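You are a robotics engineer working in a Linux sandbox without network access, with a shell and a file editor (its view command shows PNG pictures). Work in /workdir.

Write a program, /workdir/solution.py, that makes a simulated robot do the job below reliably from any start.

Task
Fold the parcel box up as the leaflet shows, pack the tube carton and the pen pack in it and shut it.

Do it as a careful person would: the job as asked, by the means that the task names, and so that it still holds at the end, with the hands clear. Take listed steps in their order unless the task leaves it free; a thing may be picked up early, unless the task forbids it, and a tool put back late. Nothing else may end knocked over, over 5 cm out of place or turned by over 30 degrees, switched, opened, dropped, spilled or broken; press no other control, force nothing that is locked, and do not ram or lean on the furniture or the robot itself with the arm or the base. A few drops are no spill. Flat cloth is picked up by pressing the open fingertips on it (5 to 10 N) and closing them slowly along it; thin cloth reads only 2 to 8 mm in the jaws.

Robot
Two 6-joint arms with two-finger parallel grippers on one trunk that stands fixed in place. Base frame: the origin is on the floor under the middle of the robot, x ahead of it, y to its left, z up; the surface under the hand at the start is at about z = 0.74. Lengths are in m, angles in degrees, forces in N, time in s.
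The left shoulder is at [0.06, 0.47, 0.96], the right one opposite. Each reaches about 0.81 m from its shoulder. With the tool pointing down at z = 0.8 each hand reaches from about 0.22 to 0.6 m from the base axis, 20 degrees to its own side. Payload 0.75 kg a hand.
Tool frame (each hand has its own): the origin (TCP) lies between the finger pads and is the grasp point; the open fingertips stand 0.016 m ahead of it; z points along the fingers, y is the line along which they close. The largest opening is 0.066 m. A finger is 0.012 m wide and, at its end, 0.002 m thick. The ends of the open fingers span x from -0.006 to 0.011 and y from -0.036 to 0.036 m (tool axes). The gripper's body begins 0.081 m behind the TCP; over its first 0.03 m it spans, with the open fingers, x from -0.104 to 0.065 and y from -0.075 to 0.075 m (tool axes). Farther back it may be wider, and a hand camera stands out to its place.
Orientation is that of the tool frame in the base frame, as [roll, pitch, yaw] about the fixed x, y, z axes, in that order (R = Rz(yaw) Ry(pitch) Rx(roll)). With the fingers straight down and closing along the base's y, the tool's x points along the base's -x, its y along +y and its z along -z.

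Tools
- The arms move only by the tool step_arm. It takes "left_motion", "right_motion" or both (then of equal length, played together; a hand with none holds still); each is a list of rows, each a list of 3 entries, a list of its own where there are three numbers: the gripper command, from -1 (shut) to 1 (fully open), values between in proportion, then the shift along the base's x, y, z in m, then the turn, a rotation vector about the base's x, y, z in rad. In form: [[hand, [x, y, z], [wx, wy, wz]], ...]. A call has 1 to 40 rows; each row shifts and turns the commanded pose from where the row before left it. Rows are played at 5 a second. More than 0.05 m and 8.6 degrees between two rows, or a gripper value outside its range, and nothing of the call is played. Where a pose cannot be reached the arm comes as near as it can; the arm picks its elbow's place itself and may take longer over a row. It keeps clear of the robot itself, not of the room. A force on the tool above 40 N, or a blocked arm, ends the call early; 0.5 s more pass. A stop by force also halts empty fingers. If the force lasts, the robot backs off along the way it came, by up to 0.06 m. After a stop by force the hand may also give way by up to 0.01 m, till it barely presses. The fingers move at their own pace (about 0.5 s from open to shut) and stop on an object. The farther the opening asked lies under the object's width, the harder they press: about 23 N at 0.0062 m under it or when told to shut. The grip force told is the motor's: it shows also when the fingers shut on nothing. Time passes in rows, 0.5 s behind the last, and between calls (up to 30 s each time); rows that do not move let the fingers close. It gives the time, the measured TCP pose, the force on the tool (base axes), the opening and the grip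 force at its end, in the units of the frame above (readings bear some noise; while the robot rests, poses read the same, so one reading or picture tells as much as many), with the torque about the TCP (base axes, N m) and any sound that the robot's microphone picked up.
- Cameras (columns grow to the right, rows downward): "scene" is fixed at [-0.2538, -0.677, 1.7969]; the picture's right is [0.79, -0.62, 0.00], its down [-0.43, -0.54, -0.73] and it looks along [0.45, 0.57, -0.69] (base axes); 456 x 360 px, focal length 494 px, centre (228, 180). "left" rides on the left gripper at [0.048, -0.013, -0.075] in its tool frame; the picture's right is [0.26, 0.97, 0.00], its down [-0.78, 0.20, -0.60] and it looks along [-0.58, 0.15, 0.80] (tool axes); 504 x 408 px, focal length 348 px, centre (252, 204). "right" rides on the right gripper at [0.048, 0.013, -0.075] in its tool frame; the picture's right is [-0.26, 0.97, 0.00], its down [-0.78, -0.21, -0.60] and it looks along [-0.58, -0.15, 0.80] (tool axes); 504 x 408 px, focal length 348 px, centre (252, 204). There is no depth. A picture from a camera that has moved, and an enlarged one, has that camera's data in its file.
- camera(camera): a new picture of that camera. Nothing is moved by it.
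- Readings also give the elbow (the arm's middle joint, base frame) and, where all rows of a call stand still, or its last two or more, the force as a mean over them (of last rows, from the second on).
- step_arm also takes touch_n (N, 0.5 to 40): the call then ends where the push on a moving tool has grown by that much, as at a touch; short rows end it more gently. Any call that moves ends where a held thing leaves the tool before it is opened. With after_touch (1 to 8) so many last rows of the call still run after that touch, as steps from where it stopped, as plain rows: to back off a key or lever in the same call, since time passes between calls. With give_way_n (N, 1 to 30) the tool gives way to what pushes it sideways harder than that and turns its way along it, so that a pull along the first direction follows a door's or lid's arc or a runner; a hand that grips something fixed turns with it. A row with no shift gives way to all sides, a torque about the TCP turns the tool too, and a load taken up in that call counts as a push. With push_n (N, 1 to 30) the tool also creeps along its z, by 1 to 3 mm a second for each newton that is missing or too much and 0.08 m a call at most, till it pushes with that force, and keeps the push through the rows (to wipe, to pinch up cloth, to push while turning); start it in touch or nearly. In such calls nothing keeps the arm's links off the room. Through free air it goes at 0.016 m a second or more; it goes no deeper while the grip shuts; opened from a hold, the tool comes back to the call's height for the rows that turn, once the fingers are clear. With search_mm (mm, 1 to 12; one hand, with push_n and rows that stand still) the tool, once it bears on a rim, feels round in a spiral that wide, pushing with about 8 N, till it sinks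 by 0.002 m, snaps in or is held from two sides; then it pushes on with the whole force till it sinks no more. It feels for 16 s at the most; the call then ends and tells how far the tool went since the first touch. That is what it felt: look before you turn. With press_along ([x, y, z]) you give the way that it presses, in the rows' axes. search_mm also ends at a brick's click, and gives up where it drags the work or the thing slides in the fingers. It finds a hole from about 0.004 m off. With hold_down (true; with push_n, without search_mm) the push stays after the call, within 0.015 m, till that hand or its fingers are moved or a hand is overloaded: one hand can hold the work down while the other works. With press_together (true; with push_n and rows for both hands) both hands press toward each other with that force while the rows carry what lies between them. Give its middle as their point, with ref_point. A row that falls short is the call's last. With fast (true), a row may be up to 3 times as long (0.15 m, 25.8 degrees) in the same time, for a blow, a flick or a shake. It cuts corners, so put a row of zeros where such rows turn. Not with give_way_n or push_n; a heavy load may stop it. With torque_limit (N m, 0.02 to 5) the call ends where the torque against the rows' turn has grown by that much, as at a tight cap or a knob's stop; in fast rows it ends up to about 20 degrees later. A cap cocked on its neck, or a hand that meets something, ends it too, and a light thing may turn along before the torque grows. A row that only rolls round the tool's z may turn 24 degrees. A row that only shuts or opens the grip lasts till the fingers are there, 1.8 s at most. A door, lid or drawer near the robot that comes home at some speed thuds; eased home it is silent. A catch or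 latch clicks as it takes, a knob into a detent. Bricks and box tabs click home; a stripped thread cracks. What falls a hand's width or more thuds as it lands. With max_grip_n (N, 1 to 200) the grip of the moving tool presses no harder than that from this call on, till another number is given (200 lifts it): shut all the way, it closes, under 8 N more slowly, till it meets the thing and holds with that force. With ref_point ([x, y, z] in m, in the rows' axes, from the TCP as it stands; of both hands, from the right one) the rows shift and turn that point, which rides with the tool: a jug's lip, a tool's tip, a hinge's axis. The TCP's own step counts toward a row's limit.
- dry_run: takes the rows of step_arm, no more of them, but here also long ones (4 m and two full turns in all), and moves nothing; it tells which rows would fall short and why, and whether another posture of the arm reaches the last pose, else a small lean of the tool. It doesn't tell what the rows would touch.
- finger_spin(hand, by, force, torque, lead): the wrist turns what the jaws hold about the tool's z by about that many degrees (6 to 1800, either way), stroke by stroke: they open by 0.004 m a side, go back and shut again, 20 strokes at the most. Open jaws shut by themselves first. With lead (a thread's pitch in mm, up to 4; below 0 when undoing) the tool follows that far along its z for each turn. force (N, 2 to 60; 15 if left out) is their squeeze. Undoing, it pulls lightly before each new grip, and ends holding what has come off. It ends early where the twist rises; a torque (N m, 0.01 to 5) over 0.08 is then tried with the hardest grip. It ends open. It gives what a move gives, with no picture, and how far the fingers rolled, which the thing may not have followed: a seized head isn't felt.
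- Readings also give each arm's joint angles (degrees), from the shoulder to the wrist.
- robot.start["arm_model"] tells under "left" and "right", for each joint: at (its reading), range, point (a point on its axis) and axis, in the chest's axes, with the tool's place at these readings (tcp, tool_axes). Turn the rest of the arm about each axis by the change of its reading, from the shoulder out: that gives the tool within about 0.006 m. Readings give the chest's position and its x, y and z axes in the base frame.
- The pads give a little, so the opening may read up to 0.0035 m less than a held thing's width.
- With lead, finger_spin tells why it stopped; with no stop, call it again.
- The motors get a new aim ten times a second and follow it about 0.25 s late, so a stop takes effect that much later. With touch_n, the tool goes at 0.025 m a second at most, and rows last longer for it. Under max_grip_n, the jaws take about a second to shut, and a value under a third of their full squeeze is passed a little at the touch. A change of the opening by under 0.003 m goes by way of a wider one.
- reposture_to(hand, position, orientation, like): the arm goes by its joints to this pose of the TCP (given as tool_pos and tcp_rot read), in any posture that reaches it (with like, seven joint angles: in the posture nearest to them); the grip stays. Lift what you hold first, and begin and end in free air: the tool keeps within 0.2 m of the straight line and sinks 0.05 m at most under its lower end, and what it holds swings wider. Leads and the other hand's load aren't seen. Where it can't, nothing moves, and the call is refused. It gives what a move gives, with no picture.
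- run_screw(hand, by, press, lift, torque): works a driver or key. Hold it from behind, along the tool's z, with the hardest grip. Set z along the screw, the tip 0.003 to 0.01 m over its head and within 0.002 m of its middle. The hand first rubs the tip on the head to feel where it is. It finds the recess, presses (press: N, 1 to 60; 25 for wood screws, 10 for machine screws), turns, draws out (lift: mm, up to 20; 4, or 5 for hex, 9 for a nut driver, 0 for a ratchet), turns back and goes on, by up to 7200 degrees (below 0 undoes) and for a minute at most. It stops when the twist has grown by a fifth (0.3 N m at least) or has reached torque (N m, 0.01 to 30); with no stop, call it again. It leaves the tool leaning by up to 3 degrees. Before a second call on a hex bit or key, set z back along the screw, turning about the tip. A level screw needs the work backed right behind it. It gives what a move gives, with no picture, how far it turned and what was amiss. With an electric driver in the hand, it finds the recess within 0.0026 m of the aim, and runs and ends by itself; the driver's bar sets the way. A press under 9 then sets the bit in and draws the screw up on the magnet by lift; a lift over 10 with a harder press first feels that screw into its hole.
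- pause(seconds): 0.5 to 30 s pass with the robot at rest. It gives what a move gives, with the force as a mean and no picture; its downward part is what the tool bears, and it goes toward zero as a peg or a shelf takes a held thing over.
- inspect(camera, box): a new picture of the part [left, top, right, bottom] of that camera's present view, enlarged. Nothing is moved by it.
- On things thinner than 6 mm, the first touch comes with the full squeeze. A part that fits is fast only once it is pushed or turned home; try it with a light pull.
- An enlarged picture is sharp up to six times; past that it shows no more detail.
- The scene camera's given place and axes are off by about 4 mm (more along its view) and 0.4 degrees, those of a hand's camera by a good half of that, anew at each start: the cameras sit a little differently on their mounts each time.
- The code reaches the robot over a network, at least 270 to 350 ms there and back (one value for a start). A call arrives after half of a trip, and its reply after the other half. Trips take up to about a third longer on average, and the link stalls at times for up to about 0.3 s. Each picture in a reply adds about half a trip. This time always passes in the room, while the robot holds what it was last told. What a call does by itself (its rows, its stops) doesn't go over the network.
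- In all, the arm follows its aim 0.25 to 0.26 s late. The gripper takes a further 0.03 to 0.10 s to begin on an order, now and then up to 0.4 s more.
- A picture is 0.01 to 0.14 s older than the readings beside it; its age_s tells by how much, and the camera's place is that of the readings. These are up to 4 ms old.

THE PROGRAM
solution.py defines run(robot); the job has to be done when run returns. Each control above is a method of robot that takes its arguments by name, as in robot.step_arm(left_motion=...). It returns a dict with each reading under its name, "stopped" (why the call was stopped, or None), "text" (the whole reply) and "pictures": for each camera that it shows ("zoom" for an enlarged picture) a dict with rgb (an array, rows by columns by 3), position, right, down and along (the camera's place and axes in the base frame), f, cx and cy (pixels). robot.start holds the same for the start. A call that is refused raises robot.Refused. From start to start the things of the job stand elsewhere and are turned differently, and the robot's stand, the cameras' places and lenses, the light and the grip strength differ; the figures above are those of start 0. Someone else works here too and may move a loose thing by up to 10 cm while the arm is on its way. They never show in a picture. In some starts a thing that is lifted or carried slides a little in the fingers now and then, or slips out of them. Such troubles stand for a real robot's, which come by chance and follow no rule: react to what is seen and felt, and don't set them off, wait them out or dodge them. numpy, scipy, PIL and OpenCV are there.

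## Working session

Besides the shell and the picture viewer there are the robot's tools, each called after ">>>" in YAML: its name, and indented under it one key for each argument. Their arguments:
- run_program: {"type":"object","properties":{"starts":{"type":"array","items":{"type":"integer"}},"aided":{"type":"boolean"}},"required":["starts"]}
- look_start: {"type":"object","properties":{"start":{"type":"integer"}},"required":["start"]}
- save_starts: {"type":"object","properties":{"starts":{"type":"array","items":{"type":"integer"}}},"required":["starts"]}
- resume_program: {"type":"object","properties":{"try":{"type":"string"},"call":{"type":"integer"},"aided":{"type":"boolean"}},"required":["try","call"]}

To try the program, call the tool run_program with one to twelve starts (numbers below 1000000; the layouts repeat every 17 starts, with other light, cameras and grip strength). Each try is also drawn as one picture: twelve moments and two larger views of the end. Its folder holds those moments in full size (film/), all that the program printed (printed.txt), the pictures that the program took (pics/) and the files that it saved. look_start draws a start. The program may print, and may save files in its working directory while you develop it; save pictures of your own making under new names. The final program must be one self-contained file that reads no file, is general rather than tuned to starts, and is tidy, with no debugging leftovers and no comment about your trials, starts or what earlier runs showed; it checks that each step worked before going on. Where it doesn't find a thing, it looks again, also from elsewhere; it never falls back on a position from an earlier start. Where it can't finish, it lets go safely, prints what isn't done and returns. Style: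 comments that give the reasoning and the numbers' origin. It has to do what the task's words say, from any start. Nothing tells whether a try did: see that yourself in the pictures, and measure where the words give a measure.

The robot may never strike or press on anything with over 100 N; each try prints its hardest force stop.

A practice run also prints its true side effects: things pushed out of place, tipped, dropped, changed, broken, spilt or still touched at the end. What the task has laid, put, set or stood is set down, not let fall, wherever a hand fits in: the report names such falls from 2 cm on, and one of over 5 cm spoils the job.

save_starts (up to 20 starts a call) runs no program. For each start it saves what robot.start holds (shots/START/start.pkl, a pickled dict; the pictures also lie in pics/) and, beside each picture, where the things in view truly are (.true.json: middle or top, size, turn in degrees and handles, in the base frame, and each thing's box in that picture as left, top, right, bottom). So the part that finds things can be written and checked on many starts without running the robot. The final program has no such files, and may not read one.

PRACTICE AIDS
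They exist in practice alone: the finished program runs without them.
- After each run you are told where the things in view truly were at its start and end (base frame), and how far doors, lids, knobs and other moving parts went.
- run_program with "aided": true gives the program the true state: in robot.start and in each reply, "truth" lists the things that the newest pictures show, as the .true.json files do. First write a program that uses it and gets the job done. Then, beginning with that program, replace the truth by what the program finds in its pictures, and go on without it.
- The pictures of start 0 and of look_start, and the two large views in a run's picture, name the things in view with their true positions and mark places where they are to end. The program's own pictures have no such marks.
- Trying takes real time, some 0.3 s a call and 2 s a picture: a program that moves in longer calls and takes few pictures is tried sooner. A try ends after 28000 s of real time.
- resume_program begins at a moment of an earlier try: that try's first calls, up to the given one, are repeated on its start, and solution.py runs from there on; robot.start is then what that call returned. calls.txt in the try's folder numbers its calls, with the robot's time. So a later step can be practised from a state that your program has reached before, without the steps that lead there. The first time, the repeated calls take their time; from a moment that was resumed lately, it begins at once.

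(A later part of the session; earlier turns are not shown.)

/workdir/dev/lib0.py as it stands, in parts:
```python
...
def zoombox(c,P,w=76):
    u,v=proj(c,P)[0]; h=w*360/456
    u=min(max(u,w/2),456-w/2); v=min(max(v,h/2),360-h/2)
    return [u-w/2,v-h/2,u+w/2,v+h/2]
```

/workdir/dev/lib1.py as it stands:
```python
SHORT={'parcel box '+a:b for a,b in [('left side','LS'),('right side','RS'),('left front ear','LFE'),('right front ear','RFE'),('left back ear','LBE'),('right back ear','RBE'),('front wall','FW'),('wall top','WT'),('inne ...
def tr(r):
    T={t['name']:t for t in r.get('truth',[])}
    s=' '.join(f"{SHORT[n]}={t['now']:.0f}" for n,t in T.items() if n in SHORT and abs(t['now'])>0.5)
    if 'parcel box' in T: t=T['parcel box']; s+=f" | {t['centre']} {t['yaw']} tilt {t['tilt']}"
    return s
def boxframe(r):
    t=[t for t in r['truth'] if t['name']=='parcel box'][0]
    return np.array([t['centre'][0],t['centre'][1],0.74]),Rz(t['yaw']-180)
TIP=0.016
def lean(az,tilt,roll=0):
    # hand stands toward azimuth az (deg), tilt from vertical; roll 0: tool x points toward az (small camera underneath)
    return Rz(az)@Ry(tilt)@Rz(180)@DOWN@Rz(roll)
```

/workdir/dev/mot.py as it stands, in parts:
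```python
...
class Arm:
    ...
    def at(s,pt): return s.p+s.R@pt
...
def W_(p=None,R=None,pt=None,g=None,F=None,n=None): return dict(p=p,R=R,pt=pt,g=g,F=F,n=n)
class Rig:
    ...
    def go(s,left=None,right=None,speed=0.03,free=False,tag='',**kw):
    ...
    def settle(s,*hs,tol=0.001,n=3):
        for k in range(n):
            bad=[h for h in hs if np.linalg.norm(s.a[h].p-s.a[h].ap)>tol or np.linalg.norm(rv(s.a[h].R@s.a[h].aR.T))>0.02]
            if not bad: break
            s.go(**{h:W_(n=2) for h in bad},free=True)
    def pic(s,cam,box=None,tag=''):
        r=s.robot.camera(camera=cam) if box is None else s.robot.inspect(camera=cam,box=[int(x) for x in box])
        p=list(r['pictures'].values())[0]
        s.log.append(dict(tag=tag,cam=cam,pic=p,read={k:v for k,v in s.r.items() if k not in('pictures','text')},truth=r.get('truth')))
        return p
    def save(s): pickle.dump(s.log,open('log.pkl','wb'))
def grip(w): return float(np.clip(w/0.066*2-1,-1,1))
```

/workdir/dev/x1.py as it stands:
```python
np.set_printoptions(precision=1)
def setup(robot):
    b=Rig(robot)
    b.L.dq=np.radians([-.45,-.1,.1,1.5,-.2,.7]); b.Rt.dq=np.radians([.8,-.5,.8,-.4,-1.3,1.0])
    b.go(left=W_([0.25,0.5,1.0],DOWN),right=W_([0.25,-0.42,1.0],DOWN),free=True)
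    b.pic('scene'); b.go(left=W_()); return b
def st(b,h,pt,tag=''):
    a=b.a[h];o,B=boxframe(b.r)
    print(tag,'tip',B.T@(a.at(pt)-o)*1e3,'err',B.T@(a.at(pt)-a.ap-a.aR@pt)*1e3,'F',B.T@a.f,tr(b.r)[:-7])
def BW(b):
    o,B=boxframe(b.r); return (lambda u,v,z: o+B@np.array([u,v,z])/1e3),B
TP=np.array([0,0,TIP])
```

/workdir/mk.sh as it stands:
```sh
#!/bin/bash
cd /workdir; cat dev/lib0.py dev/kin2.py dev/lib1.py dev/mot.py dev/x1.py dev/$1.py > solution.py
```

>>> run_program:
  starts: [1]
  aided: true

```text
start 1: the program ran to its end; ended at 215 s after 47 calls; force stops 0; side effects: post box is still touched; picture: runs/013_start1/film.png
truly, at the start (base frame, m): parcel box middle [0.424, 0.027, 0.741], turned 172.0 degrees; tube carton middle [0.349, 0.321, 0.749], turned -64.0 degrees; parcel box inside top [0.424, 0.025, 0.743], turned 172.0 degrees; pen pack middle [0.441, -0.358, 0.749], turned 44.0 degrees; parcel box right front ear middle [0.326, 0.148, 0.741], turned to -0.0 degrees (shut 90.0, open 0.0); parcel box inner wall middle [0.445, 0.181, 0.741], turned to 0.0 degrees (shut 90.0, open 0.0); parcel box wall top middle [0.442, 0.156, 0.741], turned to -0.0 degrees (shut 90.0, open 0.0); parcel box front wall middle [0.438, 0.13, 0.741], turned to -0.0 degrees (shut 90.0, open 0.0); parcel box right lid wing middle [0.294, -0.164, 0.741], turned to 0.0 degrees (shut 90.0, open 0.0); parcel box lid middle [0.398, -0.175, 0.741], turned to 0.0 degrees (shut 90.0, open 0.0); parcel box back wall middle [0.411, -0.077, 0.741], turned to -0.0 degrees (shut 90.0, open 0.0); parcel box left front ear middle [0.552, 0.117, 0.741], turned to -0.0 degrees (shut 90.0, open 0.0); parcel box lid flap middle [0.385, -0.269,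 0.741], turned to 0.0 degrees (shut 90.0, open 0.0); parcel box left lid wing middle [0.501, -0.191, 0.741], turned to 0.0 degrees (shut 90.0, open 0.0); parcel box left side middle [0.538, 0.012, 0.741], turned to 0.0 degrees (shut 90.0, open 0.0); parcel box left back ear middle [0.524, -0.091, 0.741], turned to 0.0 degrees (shut 90.0, open 0.0)
truly, at the end (base frame, m): parcel box middle [0.426, 0.029, 0.741], turned 172.0 degrees; tube carton middle [0.349, 0.321, 0.749], turned -64.0 degrees; parcel box inside top [0.426, 0.027, 0.743], turned 172.0 degrees; pen pack middle [0.441, -0.358, 0.749], turned 44.0 degrees; parcel box inner wall middle [0.446, 0.183, 0.742], turned to 0.6 degrees (shut 90.0, open 0.0); parcel box wall top middle [0.443, 0.158, 0.742], turned to 0.4 degrees (shut 90.0, open 0.0); parcel box front wall middle [0.44, 0.132, 0.741], turned to -0.0 degrees (shut 90.0, open 0.0); parcel box back wall middle [0.412, -0.075, 0.741], turned to 0.2 degrees (shut 90.0, open 0.0); parcel box right front ear middle [0.327, 0.149, 0.742], turned to -0.0 degrees (shut 90.0, open 0.0); parcel box right back ear middle [0.3, -0.059, 0.742], turned to 0.3 degrees (shut 90.0, open 0.0); parcel box left back ear middle [0.525, -0.089, 0.742], turned to 0.3 degrees (shut 90.0, open 0.0); parcel box left front ear middle [0.553, 0.12, 0.742], turned to -0.0 degrees (shut 90.0, open 0.0); parcel box right side middle [0.313, 0.044, 0.742], turned to 0.2 degrees (shut 90.0, open 0.0); parcel box left side middle [0.539, 0.014, 0.742], turned to 0.2 degrees (shut 90.0, open 0.0); parcel box lid middle [0.4, -0.173, 0.742], turned to -0.2 degrees (shut 90.0, open 0.0); parcel box right lid wing middle [0.296, -0.162, 0.742], turned to -0.0 degrees (shut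 90.0, open 0.0)
truly, parts that move: parcel box right front ear turns from 90 (shut) to 0 (open) degrees: -0 at the start, -0 to -0 on the way, -0 at the end; parcel box inner wall turns from 90 (shut) to 0 (open) degrees: 0 at the start, 0 to 4 on the way, 0.6 at the end; parcel box wall top turns from 90 (shut) to 0 (open) degrees: -0 at the start, -0 to 4.5 on the way, 0.4 at the end; parcel box front wall turns from 90 (shut) to 0 (open) degrees: -0 at the start, -0 to 4.5 on the way, -0 at the end; parcel box right lid wing turns from 90 (shut) to 0 (open) degrees: 0 at the start, 0 to 0 on the way, -0 at the end; parcel box lid turns from 90 (shut) to 0 (open) degrees: 0 at the start, -0.2 to 0 on the way, -0.2 at the end; parcel box back wall turns from 90 (shut) to 0 (open) degrees: -0 at the start, -0 to 0.2 on the way, 0.2 at the end; parcel box left front ear turns from 90 (shut) to 0 (open) degrees: -0 at the start, -0 to -0 on the way, -0 at the end
 0.2  0. ] IW=1 | [0.425, 0.027, 0.741] 172.0
under tip [ -1.8 158.1  11.4] err [-0.9 -1.8  3.4] F [-2.9  1.4  1.2] IW=1 | [0.425, 0.027, 0.741] 172.0
under tip [ -1.4 141.3   8.9] err [-0.4  1.4  0.9] F [-2.1  0.8  2.1] IW=1 | [0.425, 0.027, 0.741] 172.0
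closed tip [ -3.1 129.2  11.7] err [-2.1 -0.7  1.7] F [-1.2  0.3  1. ] IW=1 | [0.425, 0.027, 0.741] 172.0
push 60 tip [ -2.2 101.3  27.6] err [-1.2  1.1  0.3] F [-0.7  0.  -2.1] IW=1 | [0.425, 0.027, 0.741] 172.0
    IW=1 | [0.425, 0.027, 0.741] 172.0 tilt 0
off tip [ -3.  138.7  10.2] err [-2.1 -0.2  0.2] F [ 2.3 -1.8 -3.2] IW=1 | [0.425, 0.028, 0.741] 172.0
    IW=1 | [0.425, 0.028, 0.741] 172.0 tilt 0
push 90 tip [-2.5 83.6 30.6] err [-1.6 -0.1 -2.7] F [-0.2  0.2 -0.9] IW=1 | [0.425, 0.028, 0.741] 172.0
    IW=1 | [0.425, 0.028, 0.741] 172.0 tilt 0
off tip [ -3.2 138.   10.5] err [-2.3 -0.9  0.5] F [ 3.2 -0.9 -2.4] IW=1 | [0.425, 0.028, 0.741] 172.0
    IW=1 | [0.426, 0.028, 0.741] 172.0 tilt 0
push 110 tip [-2.6 71.2 34.3] err [-0.7 -1.1  1.7] F [-2.5  1.   1.5] IW=1 | [0.426, 0.028, 0.741] 172.0
    IW=1 | [0.426, 0.028, 0.741] 172.0 tilt 0
off tip [ -5.2 138.3  10.6] err [-3.3 -0.4  0.6] F [ 2.8 -0.9 -2.8] IW=1 | [0.426, 0.028, 0.741] 172.0
    IW=1 | [0.426, 0.028, 0.741] 172.0 tilt 0
push 130 tip [-3.  61.7 28.8] err [-1.2 -0.4  0.7] F [-2.2  1.6  1.5] IW=1 | [0.426, 0.028, 0.741] 172.0
    IW=1 | [0.426, 0.028, 0.741] 172.0 tilt 0
off tip [ -3.6 137.6  13.4] err [-1.8 -1.1  3.4] F [ 0.  -0.1  0.6] IW=1 | [0.426, 0.028, 0.741] 172.0
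    IW=1 | [0.426, 0.028, 0.741] 172.0 tilt 0
push 150 tip [-2.4 54.4 22. ] err [-0.6  0.3  1.7] F [-1.9  1.   1.2] IW=1 | [0.426, 0.028, 0.741] 172.0
    IW=1 | [0.426, 0.028, 0.741] 172.0 tilt 0
off tip [ -2.5 137.9  12.8] err [-0.6 -0.8  2.8] F [ 0.4 -0.   1. ] IW=1 | [0.426, 0.028, 0.741] 172.0
    IW=1 | [0.426, 0.028, 0.741] 172.0 tilt 0
push 170 tip [-1.8 50.3 11.3] err [0.1 1.2 1. ] F [-1.5  1.2  1. ] IW=1 | [0.426, 0.028, 0.741] 172.0
    IW=1 | [0.426, 0.028, 0.741] 172.0 tilt 0
off tip [ -2.7 138.   12.8] err [-0.9 -0.7  2.8] F [0.8 0.1 1.6] IW=1 | [0.426, 0.028, 0.741] 172.0
    IW=1 | [0.426, 0.028, 0.741] 172.0 tilt 0
push 178 tip [-1.6 48.3  6.7] err [0.2 0.1 0.8] F [-2.8  1.3  2.1] IW=1 | [0.426, 0.028, 0.741] 172.0
    IW=1 | [0.426, 0.028, 0.741] 172.0 tilt 0
off tip [ -3.3 136.2  12.8] err [-1.6 -1.5  2.8] F [ 0.  -0.3  1.3] IW=1 | [0.426, 0.029, 0.741] 172.0
    IW=1 | [0.426, 0.029, 0.741] 172.0 tilt 0
    IW=1 | [0.426, 0.029, 0.741] 172.0 tilt 0
```

```bash
cd /workdir && head -12 runs/013_start1/printed.txt; cat runs/012_start1/printed.txt
```

```text
hold tip [ -1.  -49.7   9.8] err [-0.   0.4  2.8] F [-2.3 -3.  29.7]  | [0.425, 0.027, 0.741] 172.0
up tip [ -3.9 177.3  10.7] err [-2.9  1.5 -1.3] F [-0.2  6.2 -3.1] IW=2 WT=2 FW=4 | [0.425, 0.027, 0.741] 172.0
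up tip [ -3.3 175.3  19.9] err [-2.3  3.5 -2.1] F [ 3.9  3.  -1.4] IW=4 WT=4 FW=4 | [0.425, 0.027, 0.741] 172.0
up tip [ -7.  156.1  33.2] err [ -6.  -10.7   3.2] F [-0.7  0.2  0. ] IW=1 | [0.425, 0.027, 0.741] 172.0
under tip [ -1.8 158.1  11.4] err [-0.9 -1.8  3.4] F [-2.9  1.4  1.2] IW=1 | [0.425, 0.027, 0.741] 172.0
under tip [ -1.4 141.3   8.9] err [-0.4  1.4  0.9] F [-2.1  0.8  2.1] IW=1 | [0.425, 0.027, 0.741] 172.0
closed tip [ -3.1 129.2  11.7] err [-2.1 -0.7  1.7] F [-1.2  0.3  1. ] IW=1 | [0.425, 0.027, 0.741] 172.0
push 60 tip [ -2.2 101.3  27.6] err [-1.2  1.1  0.3] F [-0.7  0.  -2.1] IW=1 | [0.425, 0.027, 0.741] 172.0
    IW=1 | [0.425, 0.027, 0.741] 172.0 tilt 0
off tip [ -3.  138.7  10.2] err [-2.1 -0.2  0.2] F [ 2.3 -1.8 -3.2] IW=1 | [0.425, 0.028, 0.741] 172.0
    IW=1 | [0.425, 0.028, 0.741] 172.0 tilt 0
push 90 tip [-2.5 83.6 30.6] err [-1.6 -0.1 -2.7] F [-0.2  0.2 -0.9] IW=1 | [0.425, 0.028, 0.741] 172.0
(8, 3, 5)   at edge [ -0.8 177.3   1.3] [-2.7  7.   5. ] -> up tip [  0.  177.   10.3] err [ 0.   1.  -1.7] F [-0.3  5.9 -2.7] IW=2 WT=2 FW=4 | [0.425, 0.027, 0.741] 172.0
(8, 6, 10)   at edge [  1.5 177.1   1.6] [-5.3 14.  11.2] -> up tip [  1.6 176.6  10.2] err [ 1.6  0.6 -1.8] F [ 0.1 10.3 -2.4] IW=2 WT=2 FW=3 | [0.425, 0.027, 0.741] 172.0
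(8, 3, 2.5)   at edge [ -0.8 178.    1.3] [-4.5  6.8  6.4] -> up tip [ -0.8 177.8   8.6] err [-0.8  1.8 -3.4] F [-1.   3.2 -2.3] IW=1 WT=1 FW=3 | [0.425, 0.027, 0.741] 172.0
(15, 3, 5)   at edge [  1.4 177.6   1.7] [-1.2  7.8  3.9] -> up tip [  0.4 177.4  11. ] err [ 1.4  1.5 -1. ] F [-1.1  5.9 -2.7] IW=2 WT=2 FW=4 | [0.426, 0.027, 0.741] 172.0
(15, 6, 9)   at edge [  0.2 176.2   1.9] [-4.9 13.4 10.1] -> up tip [  1.4 176.9  10.3] err [ 1.6 -0.1 -1.7] F [-1.4  9.4 -3. ] IW=2 WT=2 FW=3 | [0.426, 0.027, 0.741] 172.0
(22, 5, 4)   at edge [  2.6 179.2   1.6] [-4.8  8.8 11.9] -> up tip [ -2.9 163.   13.4] err [ -3.  -12.    1.4] F [ 0.4 -0.6 -1.9]  | [0.426, 0.028, 0.741] 172.0
(3, 4, 5)   at edge [  1.  177.9   1.5] [-3.1  7.7 10. ] -> up tip [  1.1 177.1   9.2] err [ 1.1  1.1 -2.8] F [-0.9  5.2 -2.1] IW=1 WT=1 FW=4 | [0.426, 0.028, 0.741] 172.0
(55, 4, 5)   at edge [  1.7 178.5   2.2] [-1.9  7.9  7.7] -> up tip [  1.1 175.9  13.3] err [ 1.1 -0.1  1.3] F [ 5.   4.  -2.6] IW=2 WT=3 FW=4 | [0.426, 0.028, 0.741] 172.0
(45, 4, 4)   at edge [  2.1 184.    1.8] [-7.2 11.8 18.1] -> up tip [ -1.5 176.6  10.5] err [-1.5  0.6 -1.5] F [ 4.6  2.5 -3. ] IW=1 WT=2 FW=3 | [0.426, 0.028, 0.741] 172.0
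```

```bash
cd /workdir && cat > dev/e10.py <<'EOF'
def run(robot):
  b=setup(robot)
  try:
    W,B=BW(b)
    R=B@lean(90,52,-90); w=0.04; pt=np.array([0,(w/2+0.001)*np.sign(-R[2,1]),TIP])
    b.go(right=W_(W(0,-50,20),lean(-120,35),TP,-1),left=[W_(W(0,188,40),R,pt,grip(w)),W_(W(0,188,10),pt=pt)],free=True); b.settle('right','left')
    Fz,Fin=3,5
    b.go(right=[W_(W(0,-50,7),pt=TP),W_(F=[0,0,-18])],speed=0.004);st(b,'right',TP,'hold')
    b.go(left=[W_(W(0,186,1),pt=pt),W_(F=[0,0,-Fz]),W_(F=B@[0,-Fz*.8,-Fz]),W_(W(0,177,1),pt=pt),W_(F=B@[0,-Fin-Fz*.5,-Fz],n=2)],speed=0.003)
    b.go(left=[W_(F=B@[0,-Fin,0],n=2),W_(W(0,176,8),pt=pt)],speed=0.002);st(b,'left',pt,'up')
    b.go(left=[W_(W(0,170,10),pt=pt)],speed=0.003);st(b,'left',pt,'up')
    b.go(left=[W_(W(0,160,10),pt=pt,F=[0,0,0])],speed=0.003);st(b,'left',pt,'under')
    b.go(left=[W_(W(0,140,8),pt=pt)],speed=0.005);st(b,'left',pt,'under')
    b.pic('scene',zoombox(robot.start['pictures']['scene'],W(0,100,30),130));b.pic('scene')
    R=B@lean(90,45,-90)
    b.go(left=W_(W(0,135,10),R,pt,-1,n=6));b.go(left=W_(W(0,130,10),pt=TP));st(b,'left',TP,'closed')
    if 'FW' not in tr(b.r): return
    def arc(a): a=math.radians(a); return W(0,81.3+32*math.cos(a)+3.5*math.sin(a),1.3+32*math.sin(a)-3.5*math.cos(a))
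    cur=20
    for top in(60,90,110,130,150,170,178):
        b.go(left=[W_(arc(a),pt=TP) for a in list(range(cur,top,10))+[top]],speed=0.006);st(b,'left',TP,f'push {top}')
        b.r=robot.pause(seconds=2);print('   ',tr(b.r))
        cur=max(20,top-80)
        b.go(left=[W_(arc(a),pt=TP) for a in range(top,cur-1,-10)]+[W_(W(0,140,10),pt=TP)],speed=0.006);st(b,'left',TP,'off')
        b.r=robot.pause(seconds=10);print('   ',tr(b.r))
    b.r=robot.pause(seconds=30);print('   ',tr(b.r))
  finally: b.save()
EOF
./mk.sh e10
```

```text
(no output)
```

>>> run_program:
  starts: [1]
  aided: true

```text
start 1: the program ran to its end; ended at 31 s after 17 calls; force stops 1, the hardest at 40 N; side effects: post box is still touched; post box roll is still touched; picture: runs/014_start1/film.png
truly, at the start (base frame, m): parcel box middle [0.424, 0.027, 0.741], turned 172.0 degrees; tube carton middle [0.349, 0.321, 0.749], turned -64.0 degrees; parcel box inside top [0.424, 0.025, 0.743], turned 172.0 degrees; pen pack middle [0.441, -0.358, 0.749], turned 44.0 degrees; parcel box right front ear middle [0.326, 0.148, 0.741], turned to -0.0 degrees (shut 90.0, open 0.0); parcel box inner wall middle [0.445, 0.181, 0.741], turned to 0.0 degrees (shut 90.0, open 0.0); parcel box wall top middle [0.442, 0.156, 0.741], turned to -0.0 degrees (shut 90.0, open 0.0); parcel box front wall middle [0.438, 0.13, 0.741], turned to -0.0 degrees (shut 90.0, open 0.0); parcel box right lid wing middle [0.294, -0.164, 0.741], turned to 0.0 degrees (shut 90.0, open 0.0); parcel box lid middle [0.398, -0.175, 0.741], turned to 0.0 degrees (shut 90.0, open 0.0); parcel box back wall middle [0.411, -0.077, 0.741], turned to -0.0 degrees (shut 90.0, open 0.0); parcel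 box left front ear middle [0.552, 0.117, 0.741], turned to -0.0 degrees (shut 90.0, open 0.0); parcel box lid flap middle [0.385, -0.269, 0.741], turned to 0.0 degrees (shut 90.0, open 0.0); parcel box left lid wing middle [0.501, -0.191, 0.741], turned to 0.0 degrees (shut 90.0, open 0.0); parcel box left side middle [0.538, 0.012, 0.741], turned to 0.0 degrees (shut 90.0, open 0.0); parcel box left back ear middle [0.524, -0.091, 0.741], turned to 0.0 degrees (shut 90.0, open 0.0)
truly, at the end (base frame, m): parcel box middle [0.433, 0.022, 0.741], turned 169.0 degrees; tube carton middle [0.349, 0.321, 0.749], turned -64.0 degrees; parcel box inside top [0.433, 0.021, 0.743], turned 169.0 degrees; pen pack middle [0.441, -0.358, 0.749], turned 44.0 degrees; parcel box wall top middle [0.457, 0.15, 0.742], turned to -0.2 degrees (shut 90.0, open 0.0); parcel box inner wall middle [0.462, 0.175, 0.742], turned to -0.4 degrees (shut 90.0, open 0.0); parcel box front wall middle [0.452, 0.125, 0.742], turned to 0.4 degrees (shut 90.0, open 0.0); parcel box back wall middle [0.413, -0.08, 0.742], turned to 0.0 degrees (shut 90.0, open 0.0); parcel box right front ear middle [0.341, 0.148, 0.742], turned to -0.0 degrees (shut 90.0, open 0.0); parcel box left back ear middle [0.525, -0.101, 0.742], turned to 0.1 degrees (shut 90.0, open 0.0); parcel box right back ear middle [0.302, -0.058, 0.742], turned to 0.2 degrees (shut 90.0, open 0.0); parcel box left side middle [0.545, 0.001, 0.742], turned to 0.1 degrees (shut 90.0, open 0.0); parcel box right side middle [0.321, 0.044, 0.742], turned to 0.1 degrees (shut 90.0, open 0.0); parcel box left front ear middle [0.565, 0.106, 0.742], turned to -0.0 degrees (shut 90.0, open 0.0); parcel box lid middle [0.395, -0.177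, 0.742], turned to -0.0 degrees (shut 90.0, open 0.0); parcel box left lid wing middle [0.497, -0.2, 0.742], turned to 0.0 degrees (shut 90.0, open 0.0)
truly, parts that move: parcel box right front ear turns from 90 (shut) to 0 (open) degrees: -0 at the start, -0 to -0 on the way, -0 at the end; parcel box inner wall turns from 90 (shut) to 0 (open) degrees: 0 at the start, -0.4 to 1.4 on the way, -0.4 at the end; parcel box wall top turns from 90 (shut) to 0 (open) degrees: -0 at the start, -0.2 to 1.7 on the way, -0.2 at the end; parcel box front wall turns from 90 (shut) to 0 (open) degrees: -0 at the start, -0 to 2.8 on the way, 0.4 at the end; parcel box right lid wing turns from 90 (shut) to 0 (open) degrees: 0 at the start, 0 to 0 on the way, 0 at the end; parcel box lid turns from 90 (shut) to 0 (open) degrees: 0 at the start, -0.3 to 0 on the way, -0 at the end; parcel box back wall turns from 90 (shut) to 0 (open) degrees: -0 at the start, -0 to 0.3 on the way, 0 at the end; parcel box left front ear turns from 90 (shut) to 0 (open) degrees: -0 at the start, -0 to -0 on the way, -0 at the end
hold tip [  1.7 -49.1   9.8] err [2.7 1.  2.8] F [-0.9 -0.1 26.7]  | [0.425, 0.027, 0.741] 172.0
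up tip [ -0.7 176.3   9.2] err [0.3 0.5 1.2] F [ 5.7  3.1 -1.9] IW=1 WT=1 FW=3 | [0.425, 0.027, 0.741] 172.0
up tip [ -1.  176.2   9.2] err [-0.1  6.4 -0.8] F [-1.9  6.3 -2.6] IW=1 WT=1 FW=3 | [0.425, 0.027, 0.741] 172.0
under tip [  0.1 176.8   8.5] err [ 2.2 16.1 -1.5] F [-6.7  6.9  2.2] IW=1 WT=2 FW=2 | [0.426, 0.026, 0.741] 172.0
under tip [  1.2 176.2   2.9] err [ 8.9 35.  -5.1] F [-6.8 13.6  1.3]  | [0.429, 0.025, 0.741] 171.0
STOP stopped in row 6 (right hand): the force on the tool passed its limit at 40 N (the reading
closed tip [-21.3 128.6   6.4] err [-4.7 -4.4 -3.6] F [ 0.2 -0.5  1.2]  | [0.433, 0.022, 0.741] 169.0
```

```bash
cd /workdir && head -14 runs/014_start1/printed.txt | cut -c1-130
```

```text
hold tip [  1.7 -49.1   9.8] err [2.7 1.  2.8] F [-0.9 -0.1 26.7]  | [0.425, 0.027, 0.741] 172.0
up tip [ -0.7 176.3   9.2] err [0.3 0.5 1.2] F [ 5.7  3.1 -1.9] IW=1 WT=1 FW=3 | [0.425, 0.027, 0.741] 172.0
up tip [ -1.  176.2   9.2] err [-0.1  6.4 -0.8] F [-1.9  6.3 -2.6] IW=1 WT=1 FW=3 | [0.425, 0.027, 0.741] 172.0
under tip [  0.1 176.8   8.5] err [ 2.2 16.1 -1.5] F [-6.7  6.9  2.2] IW=1 WT=2 FW=2 | [0.426, 0.026, 0.741] 172.0
under tip [  1.2 176.2   2.9] err [ 8.9 35.  -5.1] F [-6.8 13.6  1.3]  | [0.429, 0.025, 0.741] 171.0
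STOP stopped in row 6 (right hand): the force on the tool passed its limit at 40 N (the reading
closed tip [-21.3 128.6   6.4] err [-4.7 -4.4 -3.6] F [ 0.2 -0.5  1.2]  | [0.433, 0.022, 0.741] 169.0
```

```bash
cd /workdir && cat > dev/e11.py <<'EOF'
def run(robot):
  b=setup(robot)
  try:
    W,B=BW(b)
    R=B@lean(180,8,-90); w=0.03; sg=np.sign(-R[2,1]); pt=np.array([0,(w/2+0.001)*sg,TIP])
    b.go(right=W_(W(20,-50,20),lean(-110,35),TP,-1),left=[W_(W(-148,20,40),R,pt,grip(w)),W_(W(-148,20,10),pt=pt)],free=True); b.settle('right','left')
    Fz,Fin=3,5
    b.go(right=[W_(W(20,-50,7),pt=TP),W_(F=[0,0,-15])],speed=0.004);st(b,'right',TP,'hold')
    b.go(left=[W_(W(-146,20,1),pt=pt),W_(F=[0,0,-Fz]),W_(F=B@[Fz*.8,0,-Fz]),W_(W(-137,20,1),pt=pt),W_(F=B@[Fin+Fz*.5,0,-Fz],n=2)],speed=0.003);st(b,'left',pt,'edge')
    def arc(a,r,o=1.3): a=math.radians(a); return W(-(91.3+r*math.cos(a)+o*math.sin(a)),20,1.3+r*math.sin(a)-o*math.cos(a))
    rad=lambda a:B@[Fin*math.cos(math.radians(a)),0,0]
    b.go(left=[W_(F=rad(0),n=2)]+[W_(arc(a,45.5),pt=pt,F=rad(a)) for a in(5,10,15)],speed=0.002);st(b,'left',pt,'15')
    b.go(left=[W_(arc(a,45.5),pt=pt,F=rad(a)*.8) for a in(20,25,30)],speed=0.002);st(b,'left',pt,'30')
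    b.go(left=[W_(arc(a,45),pt=pt,F=rad(a)*.6) for a in(35,40,45)],speed=0.002);st(b,'left',pt,'45')
    b.go(left=[W_(arc(60,37),pt=pt,F=[0,0,0])],speed=0.002);st(b,'left',pt,'60')
    b.pic('scene',zoombox(robot.start['pictures']['scene'],W(-60,0,30),130));b.pic('scene')
    if 'RS' not in tr(b.r): return
    cur=60
    for top in(60,90,110,130,150,170,178):
        b.go(left=[W_(arc(a,34),pt=pt) for a in list(range(cur,top,10))+[top]],speed=0.006);st(b,'left',pt,f'push {top}')
        b.r=robot.pause(seconds=2);print('   ',tr(b.r)[:30])
        cur=max(20,top-80)
        b.go(left=[W_(arc(a,34),pt=pt) for a in range(top,cur-1,-10)]+[W_(W(-140,20,15),pt=pt)],speed=0.006);st(b,'left',pt,'off')
        b.r=robot.pause(seconds=10);print('   ',tr(b.r)[:30])
    b.r=robot.pause(seconds=30);print('   ',tr(b.r)[:30])
  finally: b.save()
EOF
./mk.sh e11
```

```text
(no output)
```

>>> run_program:
  starts: [1]
  aided: true

```text
start 1: the program ran to its end; ended at 206 s after 44 calls; force stops 0; side effects: post box is still touched; picture: runs/015_start1/film.png
truly, at the start (base frame, m): parcel box middle [0.424, 0.027, 0.741], turned 172.0 degrees; tube carton middle [0.349, 0.321, 0.749], turned -64.0 degrees; parcel box inside top [0.424, 0.025, 0.743], turned 172.0 degrees; pen pack middle [0.441, -0.358, 0.749], turned 44.0 degrees; parcel box right front ear middle [0.326, 0.148, 0.741], turned to -0.0 degrees (shut 90.0, open 0.0); parcel box inner wall middle [0.445, 0.181, 0.741], turned to 0.0 degrees (shut 90.0, open 0.0); parcel box wall top middle [0.442, 0.156, 0.741], turned to -0.0 degrees (shut 90.0, open 0.0); parcel box front wall middle [0.438, 0.13, 0.741], turned to -0.0 degrees (shut 90.0, open 0.0); parcel box right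 lid wing middle [0.294, -0.164, 0.741], turned to 0.0 degrees (shut 90.0, open 0.0); parcel box lid middle [0.398, -0.175, 0.741], turned to 0.0 degrees (shut 90.0, open 0.0); parcel box back wall middle [0.411, -0.077, 0.741], turned to -0.0 degrees (shut 90.0, open 0.0); parcel box left front ear middle [0.552, 0.117, 0.741], turned to -0.0 degrees (shut 90.0, open 0.0); parcel box lid flap middle [0.385, -0.269, 0.741], turned to 0.0 degrees (shut 90.0, open 0.0); parcel box left lid wing middle [0.501, -0.191, 0.741], turned to 0.0 degrees (shut 90.0, open 0.0); parcel box left side middle [0.538, 0.012, 0.741], turned to 0.0 degrees (shut 90.0, open 0.0); parcel box left back ear middle [0.524, -0.091, 0.741], turned to 0.0 degrees (shut 90.0, open 0.0)
truly, at the end (base frame, m): parcel box middle [0.426, 0.028, 0.741], turned 172.0 degrees; tube carton middle [0.349, 0.321, 0.749], turned -64.0 degrees; parcel box inside top [0.426, 0.026, 0.743], turned 172.0 degrees; pen pack middle [0.441, -0.358, 0.749], turned 44.0 degrees; parcel box right side middle [0.313, 0.043, 0.742], turned to 0.7 degrees (shut 90.0, open 0.0); parcel box back wall middle [0.412, -0.076, 0.741], turned to 0.2 degrees (shut 90.0, open 0.0); parcel box right front ear middle [0.327, 0.149, 0.742], turned to -0.0 degrees (shut 90.0, open 0.0); parcel box left back ear middle [0.525, -0.09, 0.742], turned to 0.2 degrees (shut 90.0, open 0.0); parcel box left side middle [0.539, 0.013, 0.742], turned to 0.2 degrees (shut 90.0, open 0.0); parcel box right back ear middle [0.299, -0.06, 0.742], turned to 0.1 degrees (shut 90.0, open 0.0); parcel box lid middle [0.399, -0.174, 0.742], turned to -0.1 degrees (shut 90.0, open 0.0); parcel box front wall middle [0.44, 0.131, 0.742], turned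 to -0.0 degrees (shut 90.0, open 0.0); parcel box left lid wing middle [0.502, -0.19, 0.742], turned to -0.0 degrees (shut 90.0, open 0.0); parcel box wall top middle [0.443, 0.157, 0.742], turned to -0.0 degrees (shut 90.0, open 0.0); parcel box left front ear middle [0.553, 0.119, 0.742], turned to -0.0 degrees (shut 90.0, open 0.0); parcel box right lid wing middle [0.295, -0.163, 0.742], turned to -0.0 degrees (shut 90.0, open 0.0)
truly, parts that move: parcel box right front ear turns from 90 (shut) to 0 (open) degrees: -0 at the start, -0 to -0 on the way, -0 at the end; parcel box inner wall turns from 90 (shut) to 0 (open) degrees: 0 at the start, 0 to 0 on the way, -0 at the end; parcel box wall top turns from 90 (shut) to 0 (open) degrees: -0 at the start, -0 to -0 on the way, -0 at the end; parcel box front wall turns from 90 (shut) to 0 (open) degrees: -0 at the start, -0 to -0 on the way, -0 at the end; parcel box right lid wing turns from 90 (shut) to 0 (open) degrees: 0 at the start, 0 to 0 on the way, -0 at the end; parcel box lid turns from 90 (shut) to 0 (open) degrees: 0 at the start, -0.1 to 0 on the way, -0.1 at the end; parcel box back wall turns from 90 (shut) to 0 (open) degrees: -0 at the start, -0 to 0.2 on the way, 0.2 at the end; parcel box left front ear turns from 90 (shut) to 0 (open) degrees: -0 at the start, -0 to -0 on the way, -0 at the end
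.8 2.5 1.7] F [-7.8  2.5  3.5]  | [0.425, 0.027, 0.741] 172.0
15 tip [-126.1   25.3   15.2] err [10.5  5.4  3.4] F [ 0.9  1.2 -2.5] RS=1 | [0.425, 0.027, 0.741] 172.0
30 tip [-125.4   24.    24.5] err [6.9 4.1 1.6] F [ 0.1  0.6 -1.8] RS=1 | [0.425, 0.027, 0.741] 172.0
45 tip [-120.4   22.1   34.6] err [4.7 2.2 2.4] F [ 0.4 -0.6 -1.2] RS=1 | [0.425, 0.027, 0.741] 172.0
60 tip [-114.1   20.8   34.9] err [-2.2  0.9  2.2] F [-1.9  2.9  0.5] RS=1 | [0.425, 0.027, 0.741] 172.0
push 60 tip [-112.3   19.8   32.3] err [-1.9 -0.   2.3] F [-2.   1.9  1.5] RS=1 | [0.425, 0.027, 0.741] 172.0
    RS=1 | [0.425, 0.027, 0.741] 1
off tip [-142.    20.7   15. ] err [-1.   0.8  0. ] F [ 2.3 -3.1 -2. ] RS=1 | [0.425, 0.027, 0.741] 172.0
    RS=1 | [0.425, 0.027, 0.741] 1
push 90 tip [-95.3  21.1  36.8] err [-1.7  1.3  1.5] F [-2.6  2.7  1.1] RS=1 | [0.425, 0.027, 0.741] 172.0
    RS=1 | [0.425, 0.027, 0.741] 1
off tip [-143.1   20.2   15.5] err [-2.1  0.4  0.5] F [ 3.3 -3.5 -1.9] RS=1 | [0.425, 0.027, 0.741] 172.0
    RS=1 | [0.426, 0.027, 0.741] 1
push 110 tip [-85.1  20.5  33.8] err [-2.2  0.8  0.1] F [-3.4  2.4 -0.3] RS=1 | [0.426, 0.027, 0.741] 172.0
    RS=1 | [0.426, 0.027, 0.741] 1
off tip [-143.4   20.7   16.5] err [-1.4  1.   1.5] F [ 2.  -2.7 -1.5] RS=1 | [0.426, 0.027, 0.741] 172.0
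    RS=1 | [0.426, 0.028, 0.741] 1
push 130 tip [-74.9  19.8  29.4] err [-2.7  1.1  1.2] F [-2.7  2.5  0.9] RS=1 | [0.426, 0.028, 0.741] 172.0
    RS=1 | [0.426, 0.028, 0.741] 1
off tip [-143.5   20.6   15.9] err [-1.7  1.8  0.9] F [ 2.9 -3.2 -1.5] RS=1 | [0.426, 0.028, 0.741] 172.0
    RS=1 | [0.426, 0.028, 0.741] 1
push 150 tip [-65.9  17.4  19.7] err [-1.6 -1.3  0.2] F [-0.4  2.6  1.1] RS=1 | [0.426, 0.028, 0.741] 172.0
    RS=1 | [0.426, 0.028, 0.741] 1
off tip [-143.7   20.4   15.9] err [-1.8  1.7  0.9] F [ 2.4 -2.9 -2. ] RS=1 | [0.426, 0.028, 0.741] 172.0
    RS=1 | [0.426, 0.028, 0.741] 1
push 170 tip [-63.2  18.2   8.3] err [-3.3 -0.5 -0.1] F [-3.   2.6  0.4] RS=1 | [0.426, 0.028, 0.741] 172.0
    RS=1 | [0.426, 0.028, 0.741] 1
off tip [-143.7   19.6   15.6] err [-1.9  0.9  0.6] F [ 2.1 -3.4  0.1] RS=1 | [0.426, 0.028, 0.741] 172.0
    RS=1 | [0.426, 0.028, 0.741] 1
push 178 tip [-61.9  16.9   5.4] err [-2.7 -1.8  1.7] F [-4.8  3.6  6.1] RS=1 | [0.426, 0.028, 0.741] 172.0
    RS=1 | [0.426, 0.028, 0.741] 1
off tip [-145.7   20.5   14.7] err [-3.9  1.7 -0.3] F [ 2.8 -2.6 -1.5] RS=1 | [0.426, 0.028, 0.741] 172.0
    RS=1 | [0.426, 0.028, 0.741] 1
    RS=1 | [0.426, 0.028, 0.741] 1
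```

```bash
cd /workdir && head -16 runs/015_start1/printed.txt | cut -c1-130
```

```text
hold tip [ 19.1 -49.5   9.7] err [0.1 0.7 2.7] F [-3.3 -4.1 22.9]  | [0.425, 0.027, 0.741] 172.0
edge tip [-136.2   22.4    2.7] err [1.8 2.5 1.7] F [-7.8  2.5  3.5]  | [0.425, 0.027, 0.741] 172.0
15 tip [-126.1   25.3   15.2] err [10.5  5.4  3.4] F [ 0.9  1.2 -2.5] RS=1 | [0.425, 0.027, 0.741] 172.0
30 tip [-125.4   24.    24.5] err [6.9 4.1 1.6] F [ 0.1  0.6 -1.8] RS=1 | [0.425, 0.027, 0.741] 172.0
45 tip [-120.4   22.1   34.6] err [4.7 2.2 2.4] F [ 0.4 -0.6 -1.2] RS=1 | [0.425, 0.027, 0.741] 172.0
60 tip [-114.1   20.8   34.9] err [-2.2  0.9  2.2] F [-1.9  2.9  0.5] RS=1 | [0.425, 0.027, 0.741] 172.0
push 60 tip [-112.3   19.8   32.3] err [-1.9 -0.   2.3] F [-2.   1.9  1.5] RS=1 | [0.425, 0.027, 0.741] 172.0
    RS=1 | [0.425, 0.027, 0.741] 1
off tip [-142.    20.7   15. ] err [-1.   0.8  0. ] F [ 2.3 -3.1 -2. ] RS=1 | [0.425, 0.027, 0.741] 172.0
    RS=1 | [0.425, 0.027, 0.741] 1
push 90 tip [-95.3  21.1  36.8] err [-1.7  1.3  1.5] F [-2.6  2.7  1.1] RS=1 | [0.425, 0.027, 0.741] 172.0
    RS=1 | [0.425, 0.027, 0.741] 1
off tip [-143.1   20.2   15.5] err [-2.1  0.4  0.5] F [ 3.3 -3.5 -1.9] RS=1 | [0.425, 0.027, 0.741] 172.0
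    RS=1 | [0.426, 0.027, 0.741] 1
push 110 tip [-85.1  20.5  33.8] err [-2.2  0.8  0.1] F [-3.4  2.4 -0.3] RS=1 | [0.426, 0.027, 0.741] 172.0
    RS=1 | [0.426, 0.027, 0.741] 1
```

```bash
cd /workdir && cat > dev/e11.py <<'EOF'
def run(robot):
  b=setup(robot)
  try:
    W,B=BW(b)
    def arc(a,r,o=1.3): a=math.radians(a); return W(-(91.3+r*math.cos(a)+o*math.sin(a)),20,1.3+r*math.sin(a)-o*math.cos(a))
    for k,(tilt,Fz,Fin) in enumerate(((4,7,7),(8,10,10),(0,7,7),(12,7,4))):
        R=B@lean(180,tilt,-90); w=0.03; sg=np.sign(-(B@lean(180,8,-90))[2,1]); pt=np.array([0,(w/2+0.001)*sg,TIP])
        b.go(right=W_(W(20,-50,20),lean(-110,35),TP,-1) if k==0 else None,left=[W_(W(-148,20,40),R,pt,grip(w),F=[0,0,0]),W_(W(-148,20,10),pt=pt)],free=True); b.settle('left')
        if k==0: b.go(right=[W_(W(20,-50,7),pt=TP),W_(F=[0,0,-15])],speed=0.004)
        b.go(left=[W_(W(-144,20,1),pt=pt),W_(F=[0,0,-Fz])],speed=0.003);st(b,'left',pt,'down')
        b.go(left=[W_(F=B@[Fz*.8,0,-Fz]),W_(W(-137,20,1),pt=pt),W_(F=B@[Fin+Fz*.5,0,-Fz],n=2)],speed=0.003);st(b,'left',pt,'edge')
        rad=lambda a:B@[Fin*math.cos(math.radians(a)),0,0]
        b.go(left=[W_(F=rad(0),n=2)]);st(b,'left',pt,'0')
        for a in(4,8,12,16,20,25,30,35,40,45):
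            b.go(left=[W_(arc(a,45.5),pt=pt,F=rad(a)*(1-a/120))],speed=0.002);st(b,'left',pt,str(a))
            if (B.T@(b.L.at(pt)-arc(a,45.5)))[0]>0.006: break
        else: break
    else: return
    b.go(left=[W_(arc(60,37),pt=pt,F=[0,0,0])],speed=0.002);st(b,'left',pt,'60')
    cur=60
    for top in(60,90,110,130,150,170,178):
        b.go(left=[W_(arc(a,34),pt=pt) for a in list(range(cur,top,10))+[top]],speed=0.006);s=tr(b.r).split('|')[0]+str(B.T@b.L.f)
        cur=max(20,top-80)
        b.go(left=[W_(arc(a,34),pt=pt) for a in range(top,cur-1,-10)]+[W_(W(-140,20,15),pt=pt)],speed=0.01);s+=tr(b.r).split('|')[0]
        b.r=robot.pause(seconds=5);print(top,s,tr(b.r).split('|')[0])
    b.r=robot.pause(seconds=20);print('   ',tr(b.r)[:30])
  finally: b.save()
EOF
./mk.sh e11
```

```text
(no output)
```

>>> run_program:
  starts: [1]
  aided: true

```text
start 1: the program ran to its end; ended at 64 s after 39 calls; force stops 0; side effects: post box is still touched; picture: runs/016_start1/film.png
truly, at the start (base frame, m): parcel box middle [0.424, 0.027, 0.741], turned 172.0 degrees; tube carton middle [0.349, 0.321, 0.749], turned -64.0 degrees; parcel box inside top [0.424, 0.025, 0.743], turned 172.0 degrees; pen pack middle [0.441, -0.358, 0.749], turned 44.0 degrees; parcel box right front ear middle [0.326, 0.148, 0.741], turned to -0.0 degrees (shut 90.0, open 0.0); parcel box inner wall middle [0.445, 0.181, 0.741], turned to 0.0 degrees (shut 90.0, open 0.0); parcel box wall top middle [0.442, 0.156, 0.741], turned to -0.0 degrees (shut 90.0, open 0.0); parcel box front wall middle [0.438, 0.13, 0.741], turned to -0.0 degrees (shut 90.0, open 0.0); parcel box right lid wing middle [0.294, -0.164, 0.741], turned to 0.0 degrees (shut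 90.0, open 0.0); parcel box lid middle [0.398, -0.175, 0.741], turned to 0.0 degrees (shut 90.0, open 0.0); parcel box back wall middle [0.411, -0.077, 0.741], turned to -0.0 degrees (shut 90.0, open 0.0); parcel box left front ear middle [0.552, 0.117, 0.741], turned to -0.0 degrees (shut 90.0, open 0.0); parcel box lid flap middle [0.385, -0.269, 0.741], turned to 0.0 degrees (shut 90.0, open 0.0); parcel box left lid wing middle [0.501, -0.191, 0.741], turned to 0.0 degrees (shut 90.0, open 0.0); parcel box left side middle [0.538, 0.012, 0.741], turned to 0.0 degrees (shut 90.0, open 0.0); parcel box left back ear middle [0.524, -0.091, 0.741], turned to 0.0 degrees (shut 90.0, open 0.0)
truly, at the end (base frame, m): parcel box middle [0.432, 0.025, 0.741], turned 171.0 degrees; tube carton middle [0.349, 0.321, 0.749], turned -64.0 degrees; parcel box inside top [0.432, 0.024, 0.743], turned 171.0 degrees; pen pack middle [0.441, -0.358, 0.749], turned 44.0 degrees; parcel box right side middle [0.319, 0.043, 0.742], turned to 0.1 degrees (shut 90.0, open 0.0); parcel box back wall middle [0.417, -0.078, 0.741], turned to 0.2 degrees (shut 90.0, open 0.0); parcel box left back ear middle [0.529, -0.094, 0.742], turned to 0.2 degrees (shut 90.0, open 0.0); parcel box left side middle [0.545, 0.008, 0.742], turned to 0.1 degrees (shut 90.0, open 0.0); parcel box right back ear middle [0.304, -0.06, 0.742], turned to 0.6 degrees (shut 90.0, open 0.0); parcel box lid middle [0.402, -0.176, 0.742], turned to -0.2 degrees (shut 90.0, open 0.0); parcel box front wall middle [0.448, 0.128, 0.742], turned to 0.2 degrees (shut 90.0, open 0.0); parcel box wall top middle [0.452, 0.154, 0.742], turned to -0.0 degrees (shut 90.0, open 0.0); parcel box left lid wing middle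 [0.504, -0.194, 0.742], turned to -0.0 degrees (shut 90.0, open 0.0); parcel box inner wall middle [0.456, 0.179, 0.742], turned to -0.0 degrees (shut 90.0, open 0.0); parcel box left front ear middle [0.561, 0.114, 0.742], turned to -0.0 degrees (shut 90.0, open 0.0); parcel box right lid wing middle [0.298, -0.163, 0.742], turned to -0.0 degrees (shut 90.0, open 0.0)
truly, parts that move: parcel box right front ear turns from 90 (shut) to 0 (open) degrees: -0 at the start, -0 to 0.2 on the way, 0.2 at the end; parcel box inner wall turns from 90 (shut) to 0 (open) degrees: 0 at the start, 0 to 0 on the way, -0 at the end; parcel box wall top turns from 90 (shut) to 0 (open) degrees: -0 at the start, -0 to -0 on the way, -0 at the end; parcel box front wall turns from 90 (shut) to 0 (open) degrees: -0 at the start, -0 to 0.2 on the way, 0.2 at the end; parcel box right lid wing turns from 90 (shut) to 0 (open) degrees: 0 at the start, 0 to 0 on the way, -0 at the end; parcel box lid turns from 90 (shut) to 0 (open) degrees: 0 at the start, -0.2 to 0 on the way, -0.2 at the end; parcel box back wall turns from 90 (shut) to 0 (open) degrees: -0 at the start, -0 to 0.2 on the way, 0.2 at the end; parcel box left front ear turns from 90 (shut) to 0 (open) degrees: -0 at the start, -0 to -0 on the way, -0 at the end
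down tip [-144.7   24.5    2.8] err [0.1 0.1 1.8] F [-3.4  3.3 12.2]  | [0.425, 0.025, 0.741] 173.0
edge tip [-136.2   24.1    2.8] err [4.  2.6 1.8] F [-8.   1.6  8.7]  | [0.427, 0.025, 0.741] 172.0
0 tip [-136.1   24.2    3. ] err [4.2 2.6 2. ] F [-6.6  1.3  6.4]  | [0.427, 0.025, 0.741] 172.0
4 tip [-135.7   23.2    4. ] err [4.2 2.6 0.9] F [-4.4 -1.5 -3.2] RS=1 | [0.427, 0.026, 0.741] 172.0
8 tip [-128.3   26.2   10. ] err [11.4  5.6  3.7] F [ 0.4 -0.5 -0.5] RS=1 | [0.427, 0.026, 0.741] 172.0
down tip [-149.    20.1    2.7] err [-0.9 -0.4  1.7] F [-5.1  5.2 18.8] RS=1 | [0.428, 0.026, 0.741] 172.0
edge tip [-135.8   21.1    2.5] err [5.3 0.6 1.5] F [-13.4   2.6  15.2] RS=1 | [0.428, 0.026, 0.741] 172.0
0 tip [-135.8   21.2    2.5] err [5.3 0.8 1.5] F [-10.    2.5   6.7] RS=1 | [0.428, 0.026, 0.741] 172.0
4 tip [-135.4   21.4    2.6] err [ 5.5  1.  -0.6] F [-5.9 -0.3 -1.7] RS=1 | [0.428, 0.026, 0.741] 172.0
8 tip [-135.8   21.2    4.7] err [ 5.8  0.9 -1.6] F [-6.6 -0.4 -4.6] RS=4 | [0.429, 0.026, 0.741] 172.0
12 tip [-135.5   21.5    7.1] err [ 5.7  1.2 -2.4] F [-5.5 -0.6 -5. ] RS=7 | [0.429, 0.026, 0.741] 172.0
16 tip [-134.9   22.5    9.6] err [ 5.6  2.3 -3. ] F [-4.5 -1.3 -5.4] RS=10 | [0.429, 0.026, 0.741] 172.0
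20 tip [-135.3   23.2   11.8] err [ 5.2  3.1 -3.8] F [-3.4 -1.4 -5.7] RS=13 | [0.43, 0.026, 0.741] 172.0
25 tip [-120.1   26.9   22.9] err [18.9  7.8  3.6] F [ 0.4 -1.3 -2.5]  | [0.43, 0.027, 0.741] 172.0
down tip [-149.9   16.9    5.1] err [ 0.1 -2.3  4.1] F [-6.5  6.5 17.4]  | [0.43, 0.027, 0.741] 172.0
edge tip [-149.3   14.9    5.1] err [-3.8 -3.4  4.1] F [-18.4   9.9  21.6]  | [0.432, 0.025, 0.741] 171.0
0 tip [-136.1   18.3    5.1] err [ 9.4 -0.   4.1] F [-6.3  3.1  2.6] RBE=1 | [0.432, 0.025, 0.741] 171.0
4 tip [-133.    19.9    6.2] err [12.3  1.6  3. ] F [-0.6  0.3 -1.9] RBE=1 | [0.432, 0.025, 0.741] 171.0
down tip [-151.7   17.3    2.9] err [ 0.8 -0.9  1.9] F [-4.   2.2 14.7] RBE=1 | [0.432, 0.025, 0.741] 171.0
edge tip [-149.7   17.     3. ] err [-4.1 -1.4  2. ] F [-13.1   5.6  15.6] RBE=1 | [0.432, 0.025, 0.741] 171.0
0 tip [-136.4   24.3    3. ] err [9.1 6.  2. ] F [-2.   2.3  1. ] RBE=1 | [0.432, 0.025, 0.741] 171.0
4 tip [-136.    22.4    6.6] err [9.3 4.1 3.5] F [ 0.9 -1.3 -0.9] RBE=1 | [0.432, 0.025, 0.741] 171.0
```

```bash
cd /workdir && cat > dev/e11.py <<'EOF'
def run(robot):
  b=setup(robot)
  try:
    W,B=BW(b)
    def arc(a,r,o=1.3): a=math.radians(a); return W(-(91.3+r*math.cos(a)+o*math.sin(a)),20,2.5+r*math.sin(a)-o*math.cos(a))
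    for k,(tilt,Fz,Fin) in enumerate(((8,6,16),(6,6,22))):
        W,B=BW(b)
        R=B@lean(180,tilt,-90); w=0.05; sg=np.sign(-(B@lean(180,8,-90))[2,1]); pt=np.array([0,(w/2+0.001)*sg,TIP])
        b.go(right=W_(W(20,-50,20),lean(-110,35),TP,-1) if k==0 else None,left=[W_(W(-146,20,40),R,pt,grip(w),F=[0,0,0]),W_(W(-146,20,10),pt=pt)],free=True); b.settle('left')
        if k==0: b.go(right=[W_(W(20,-50,7),pt=TP),W_(F=[0,0,-18])],speed=0.004)
        b.go(left=[W_(W(-142,20,2),pt=pt),W_(F=[0,0,-Fz])],speed=0.003)
        b.go(left=[W_(F=B@[Fz*.8,0,-Fz]),W_(W(-137,20,2),pt=pt),W_(F=B@[Fin,0,-Fz],n=4)],right=[W_(n=3),W_(F=B@[-Fin*.7,0,-18],n=4)],speed=0.003);st(b,'left',pt,'edge')
        rad=lambda a:B@[Fin*math.cos(math.radians(a)),0,0]
        b.go(left=[W_(F=rad(0),n=2)])
        for a in(8,16,24,32,40,48):
            f=rad(a)*min(1,1.4-a/50)
            b.go(left=[W_(arc(a,45.5),pt=pt,F=f)],right=W_(F=-f*.7+[0,0,-18],n=3),speed=0.002);st(b,'left',pt,str(a))
            if a<35 and (B.T@(b.L.at(pt)-arc(a,45.5)))[0]>0.01: break
        else: break
    else: return
    b.go(left=[W_(arc(60,37),pt=pt,F=[0,0,0])],right=W_(F=[0,0,-18]),speed=0.002);st(b,'left',pt,'60')
    cur=60
    for top in(60,90,110,130,150,170,178):
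        b.go(left=[W_(arc(a,34),pt=pt) for a in list(range(cur,top,10))+[top]],speed=0.006);s=tr(b.r).split('|')[0]+str(B.T@b.L.f)
        cur=max(20,top-80)
        b.go(left=[W_(arc(a,34),pt=pt) for a in range(top,cur-1,-10)]+[W_(W(-140,20,15),pt=pt)],speed=0.01);s+=tr(b.r).split('|')[0]
        b.r=robot.pause(seconds=5);print(top,s,tr(b.r).split('|')[0])
    b.r=robot.pause(seconds=20);print('   ',tr(b.r)[:30])
  finally: b.save()
EOF
./mk.sh e11
```

```text
(no output)
```

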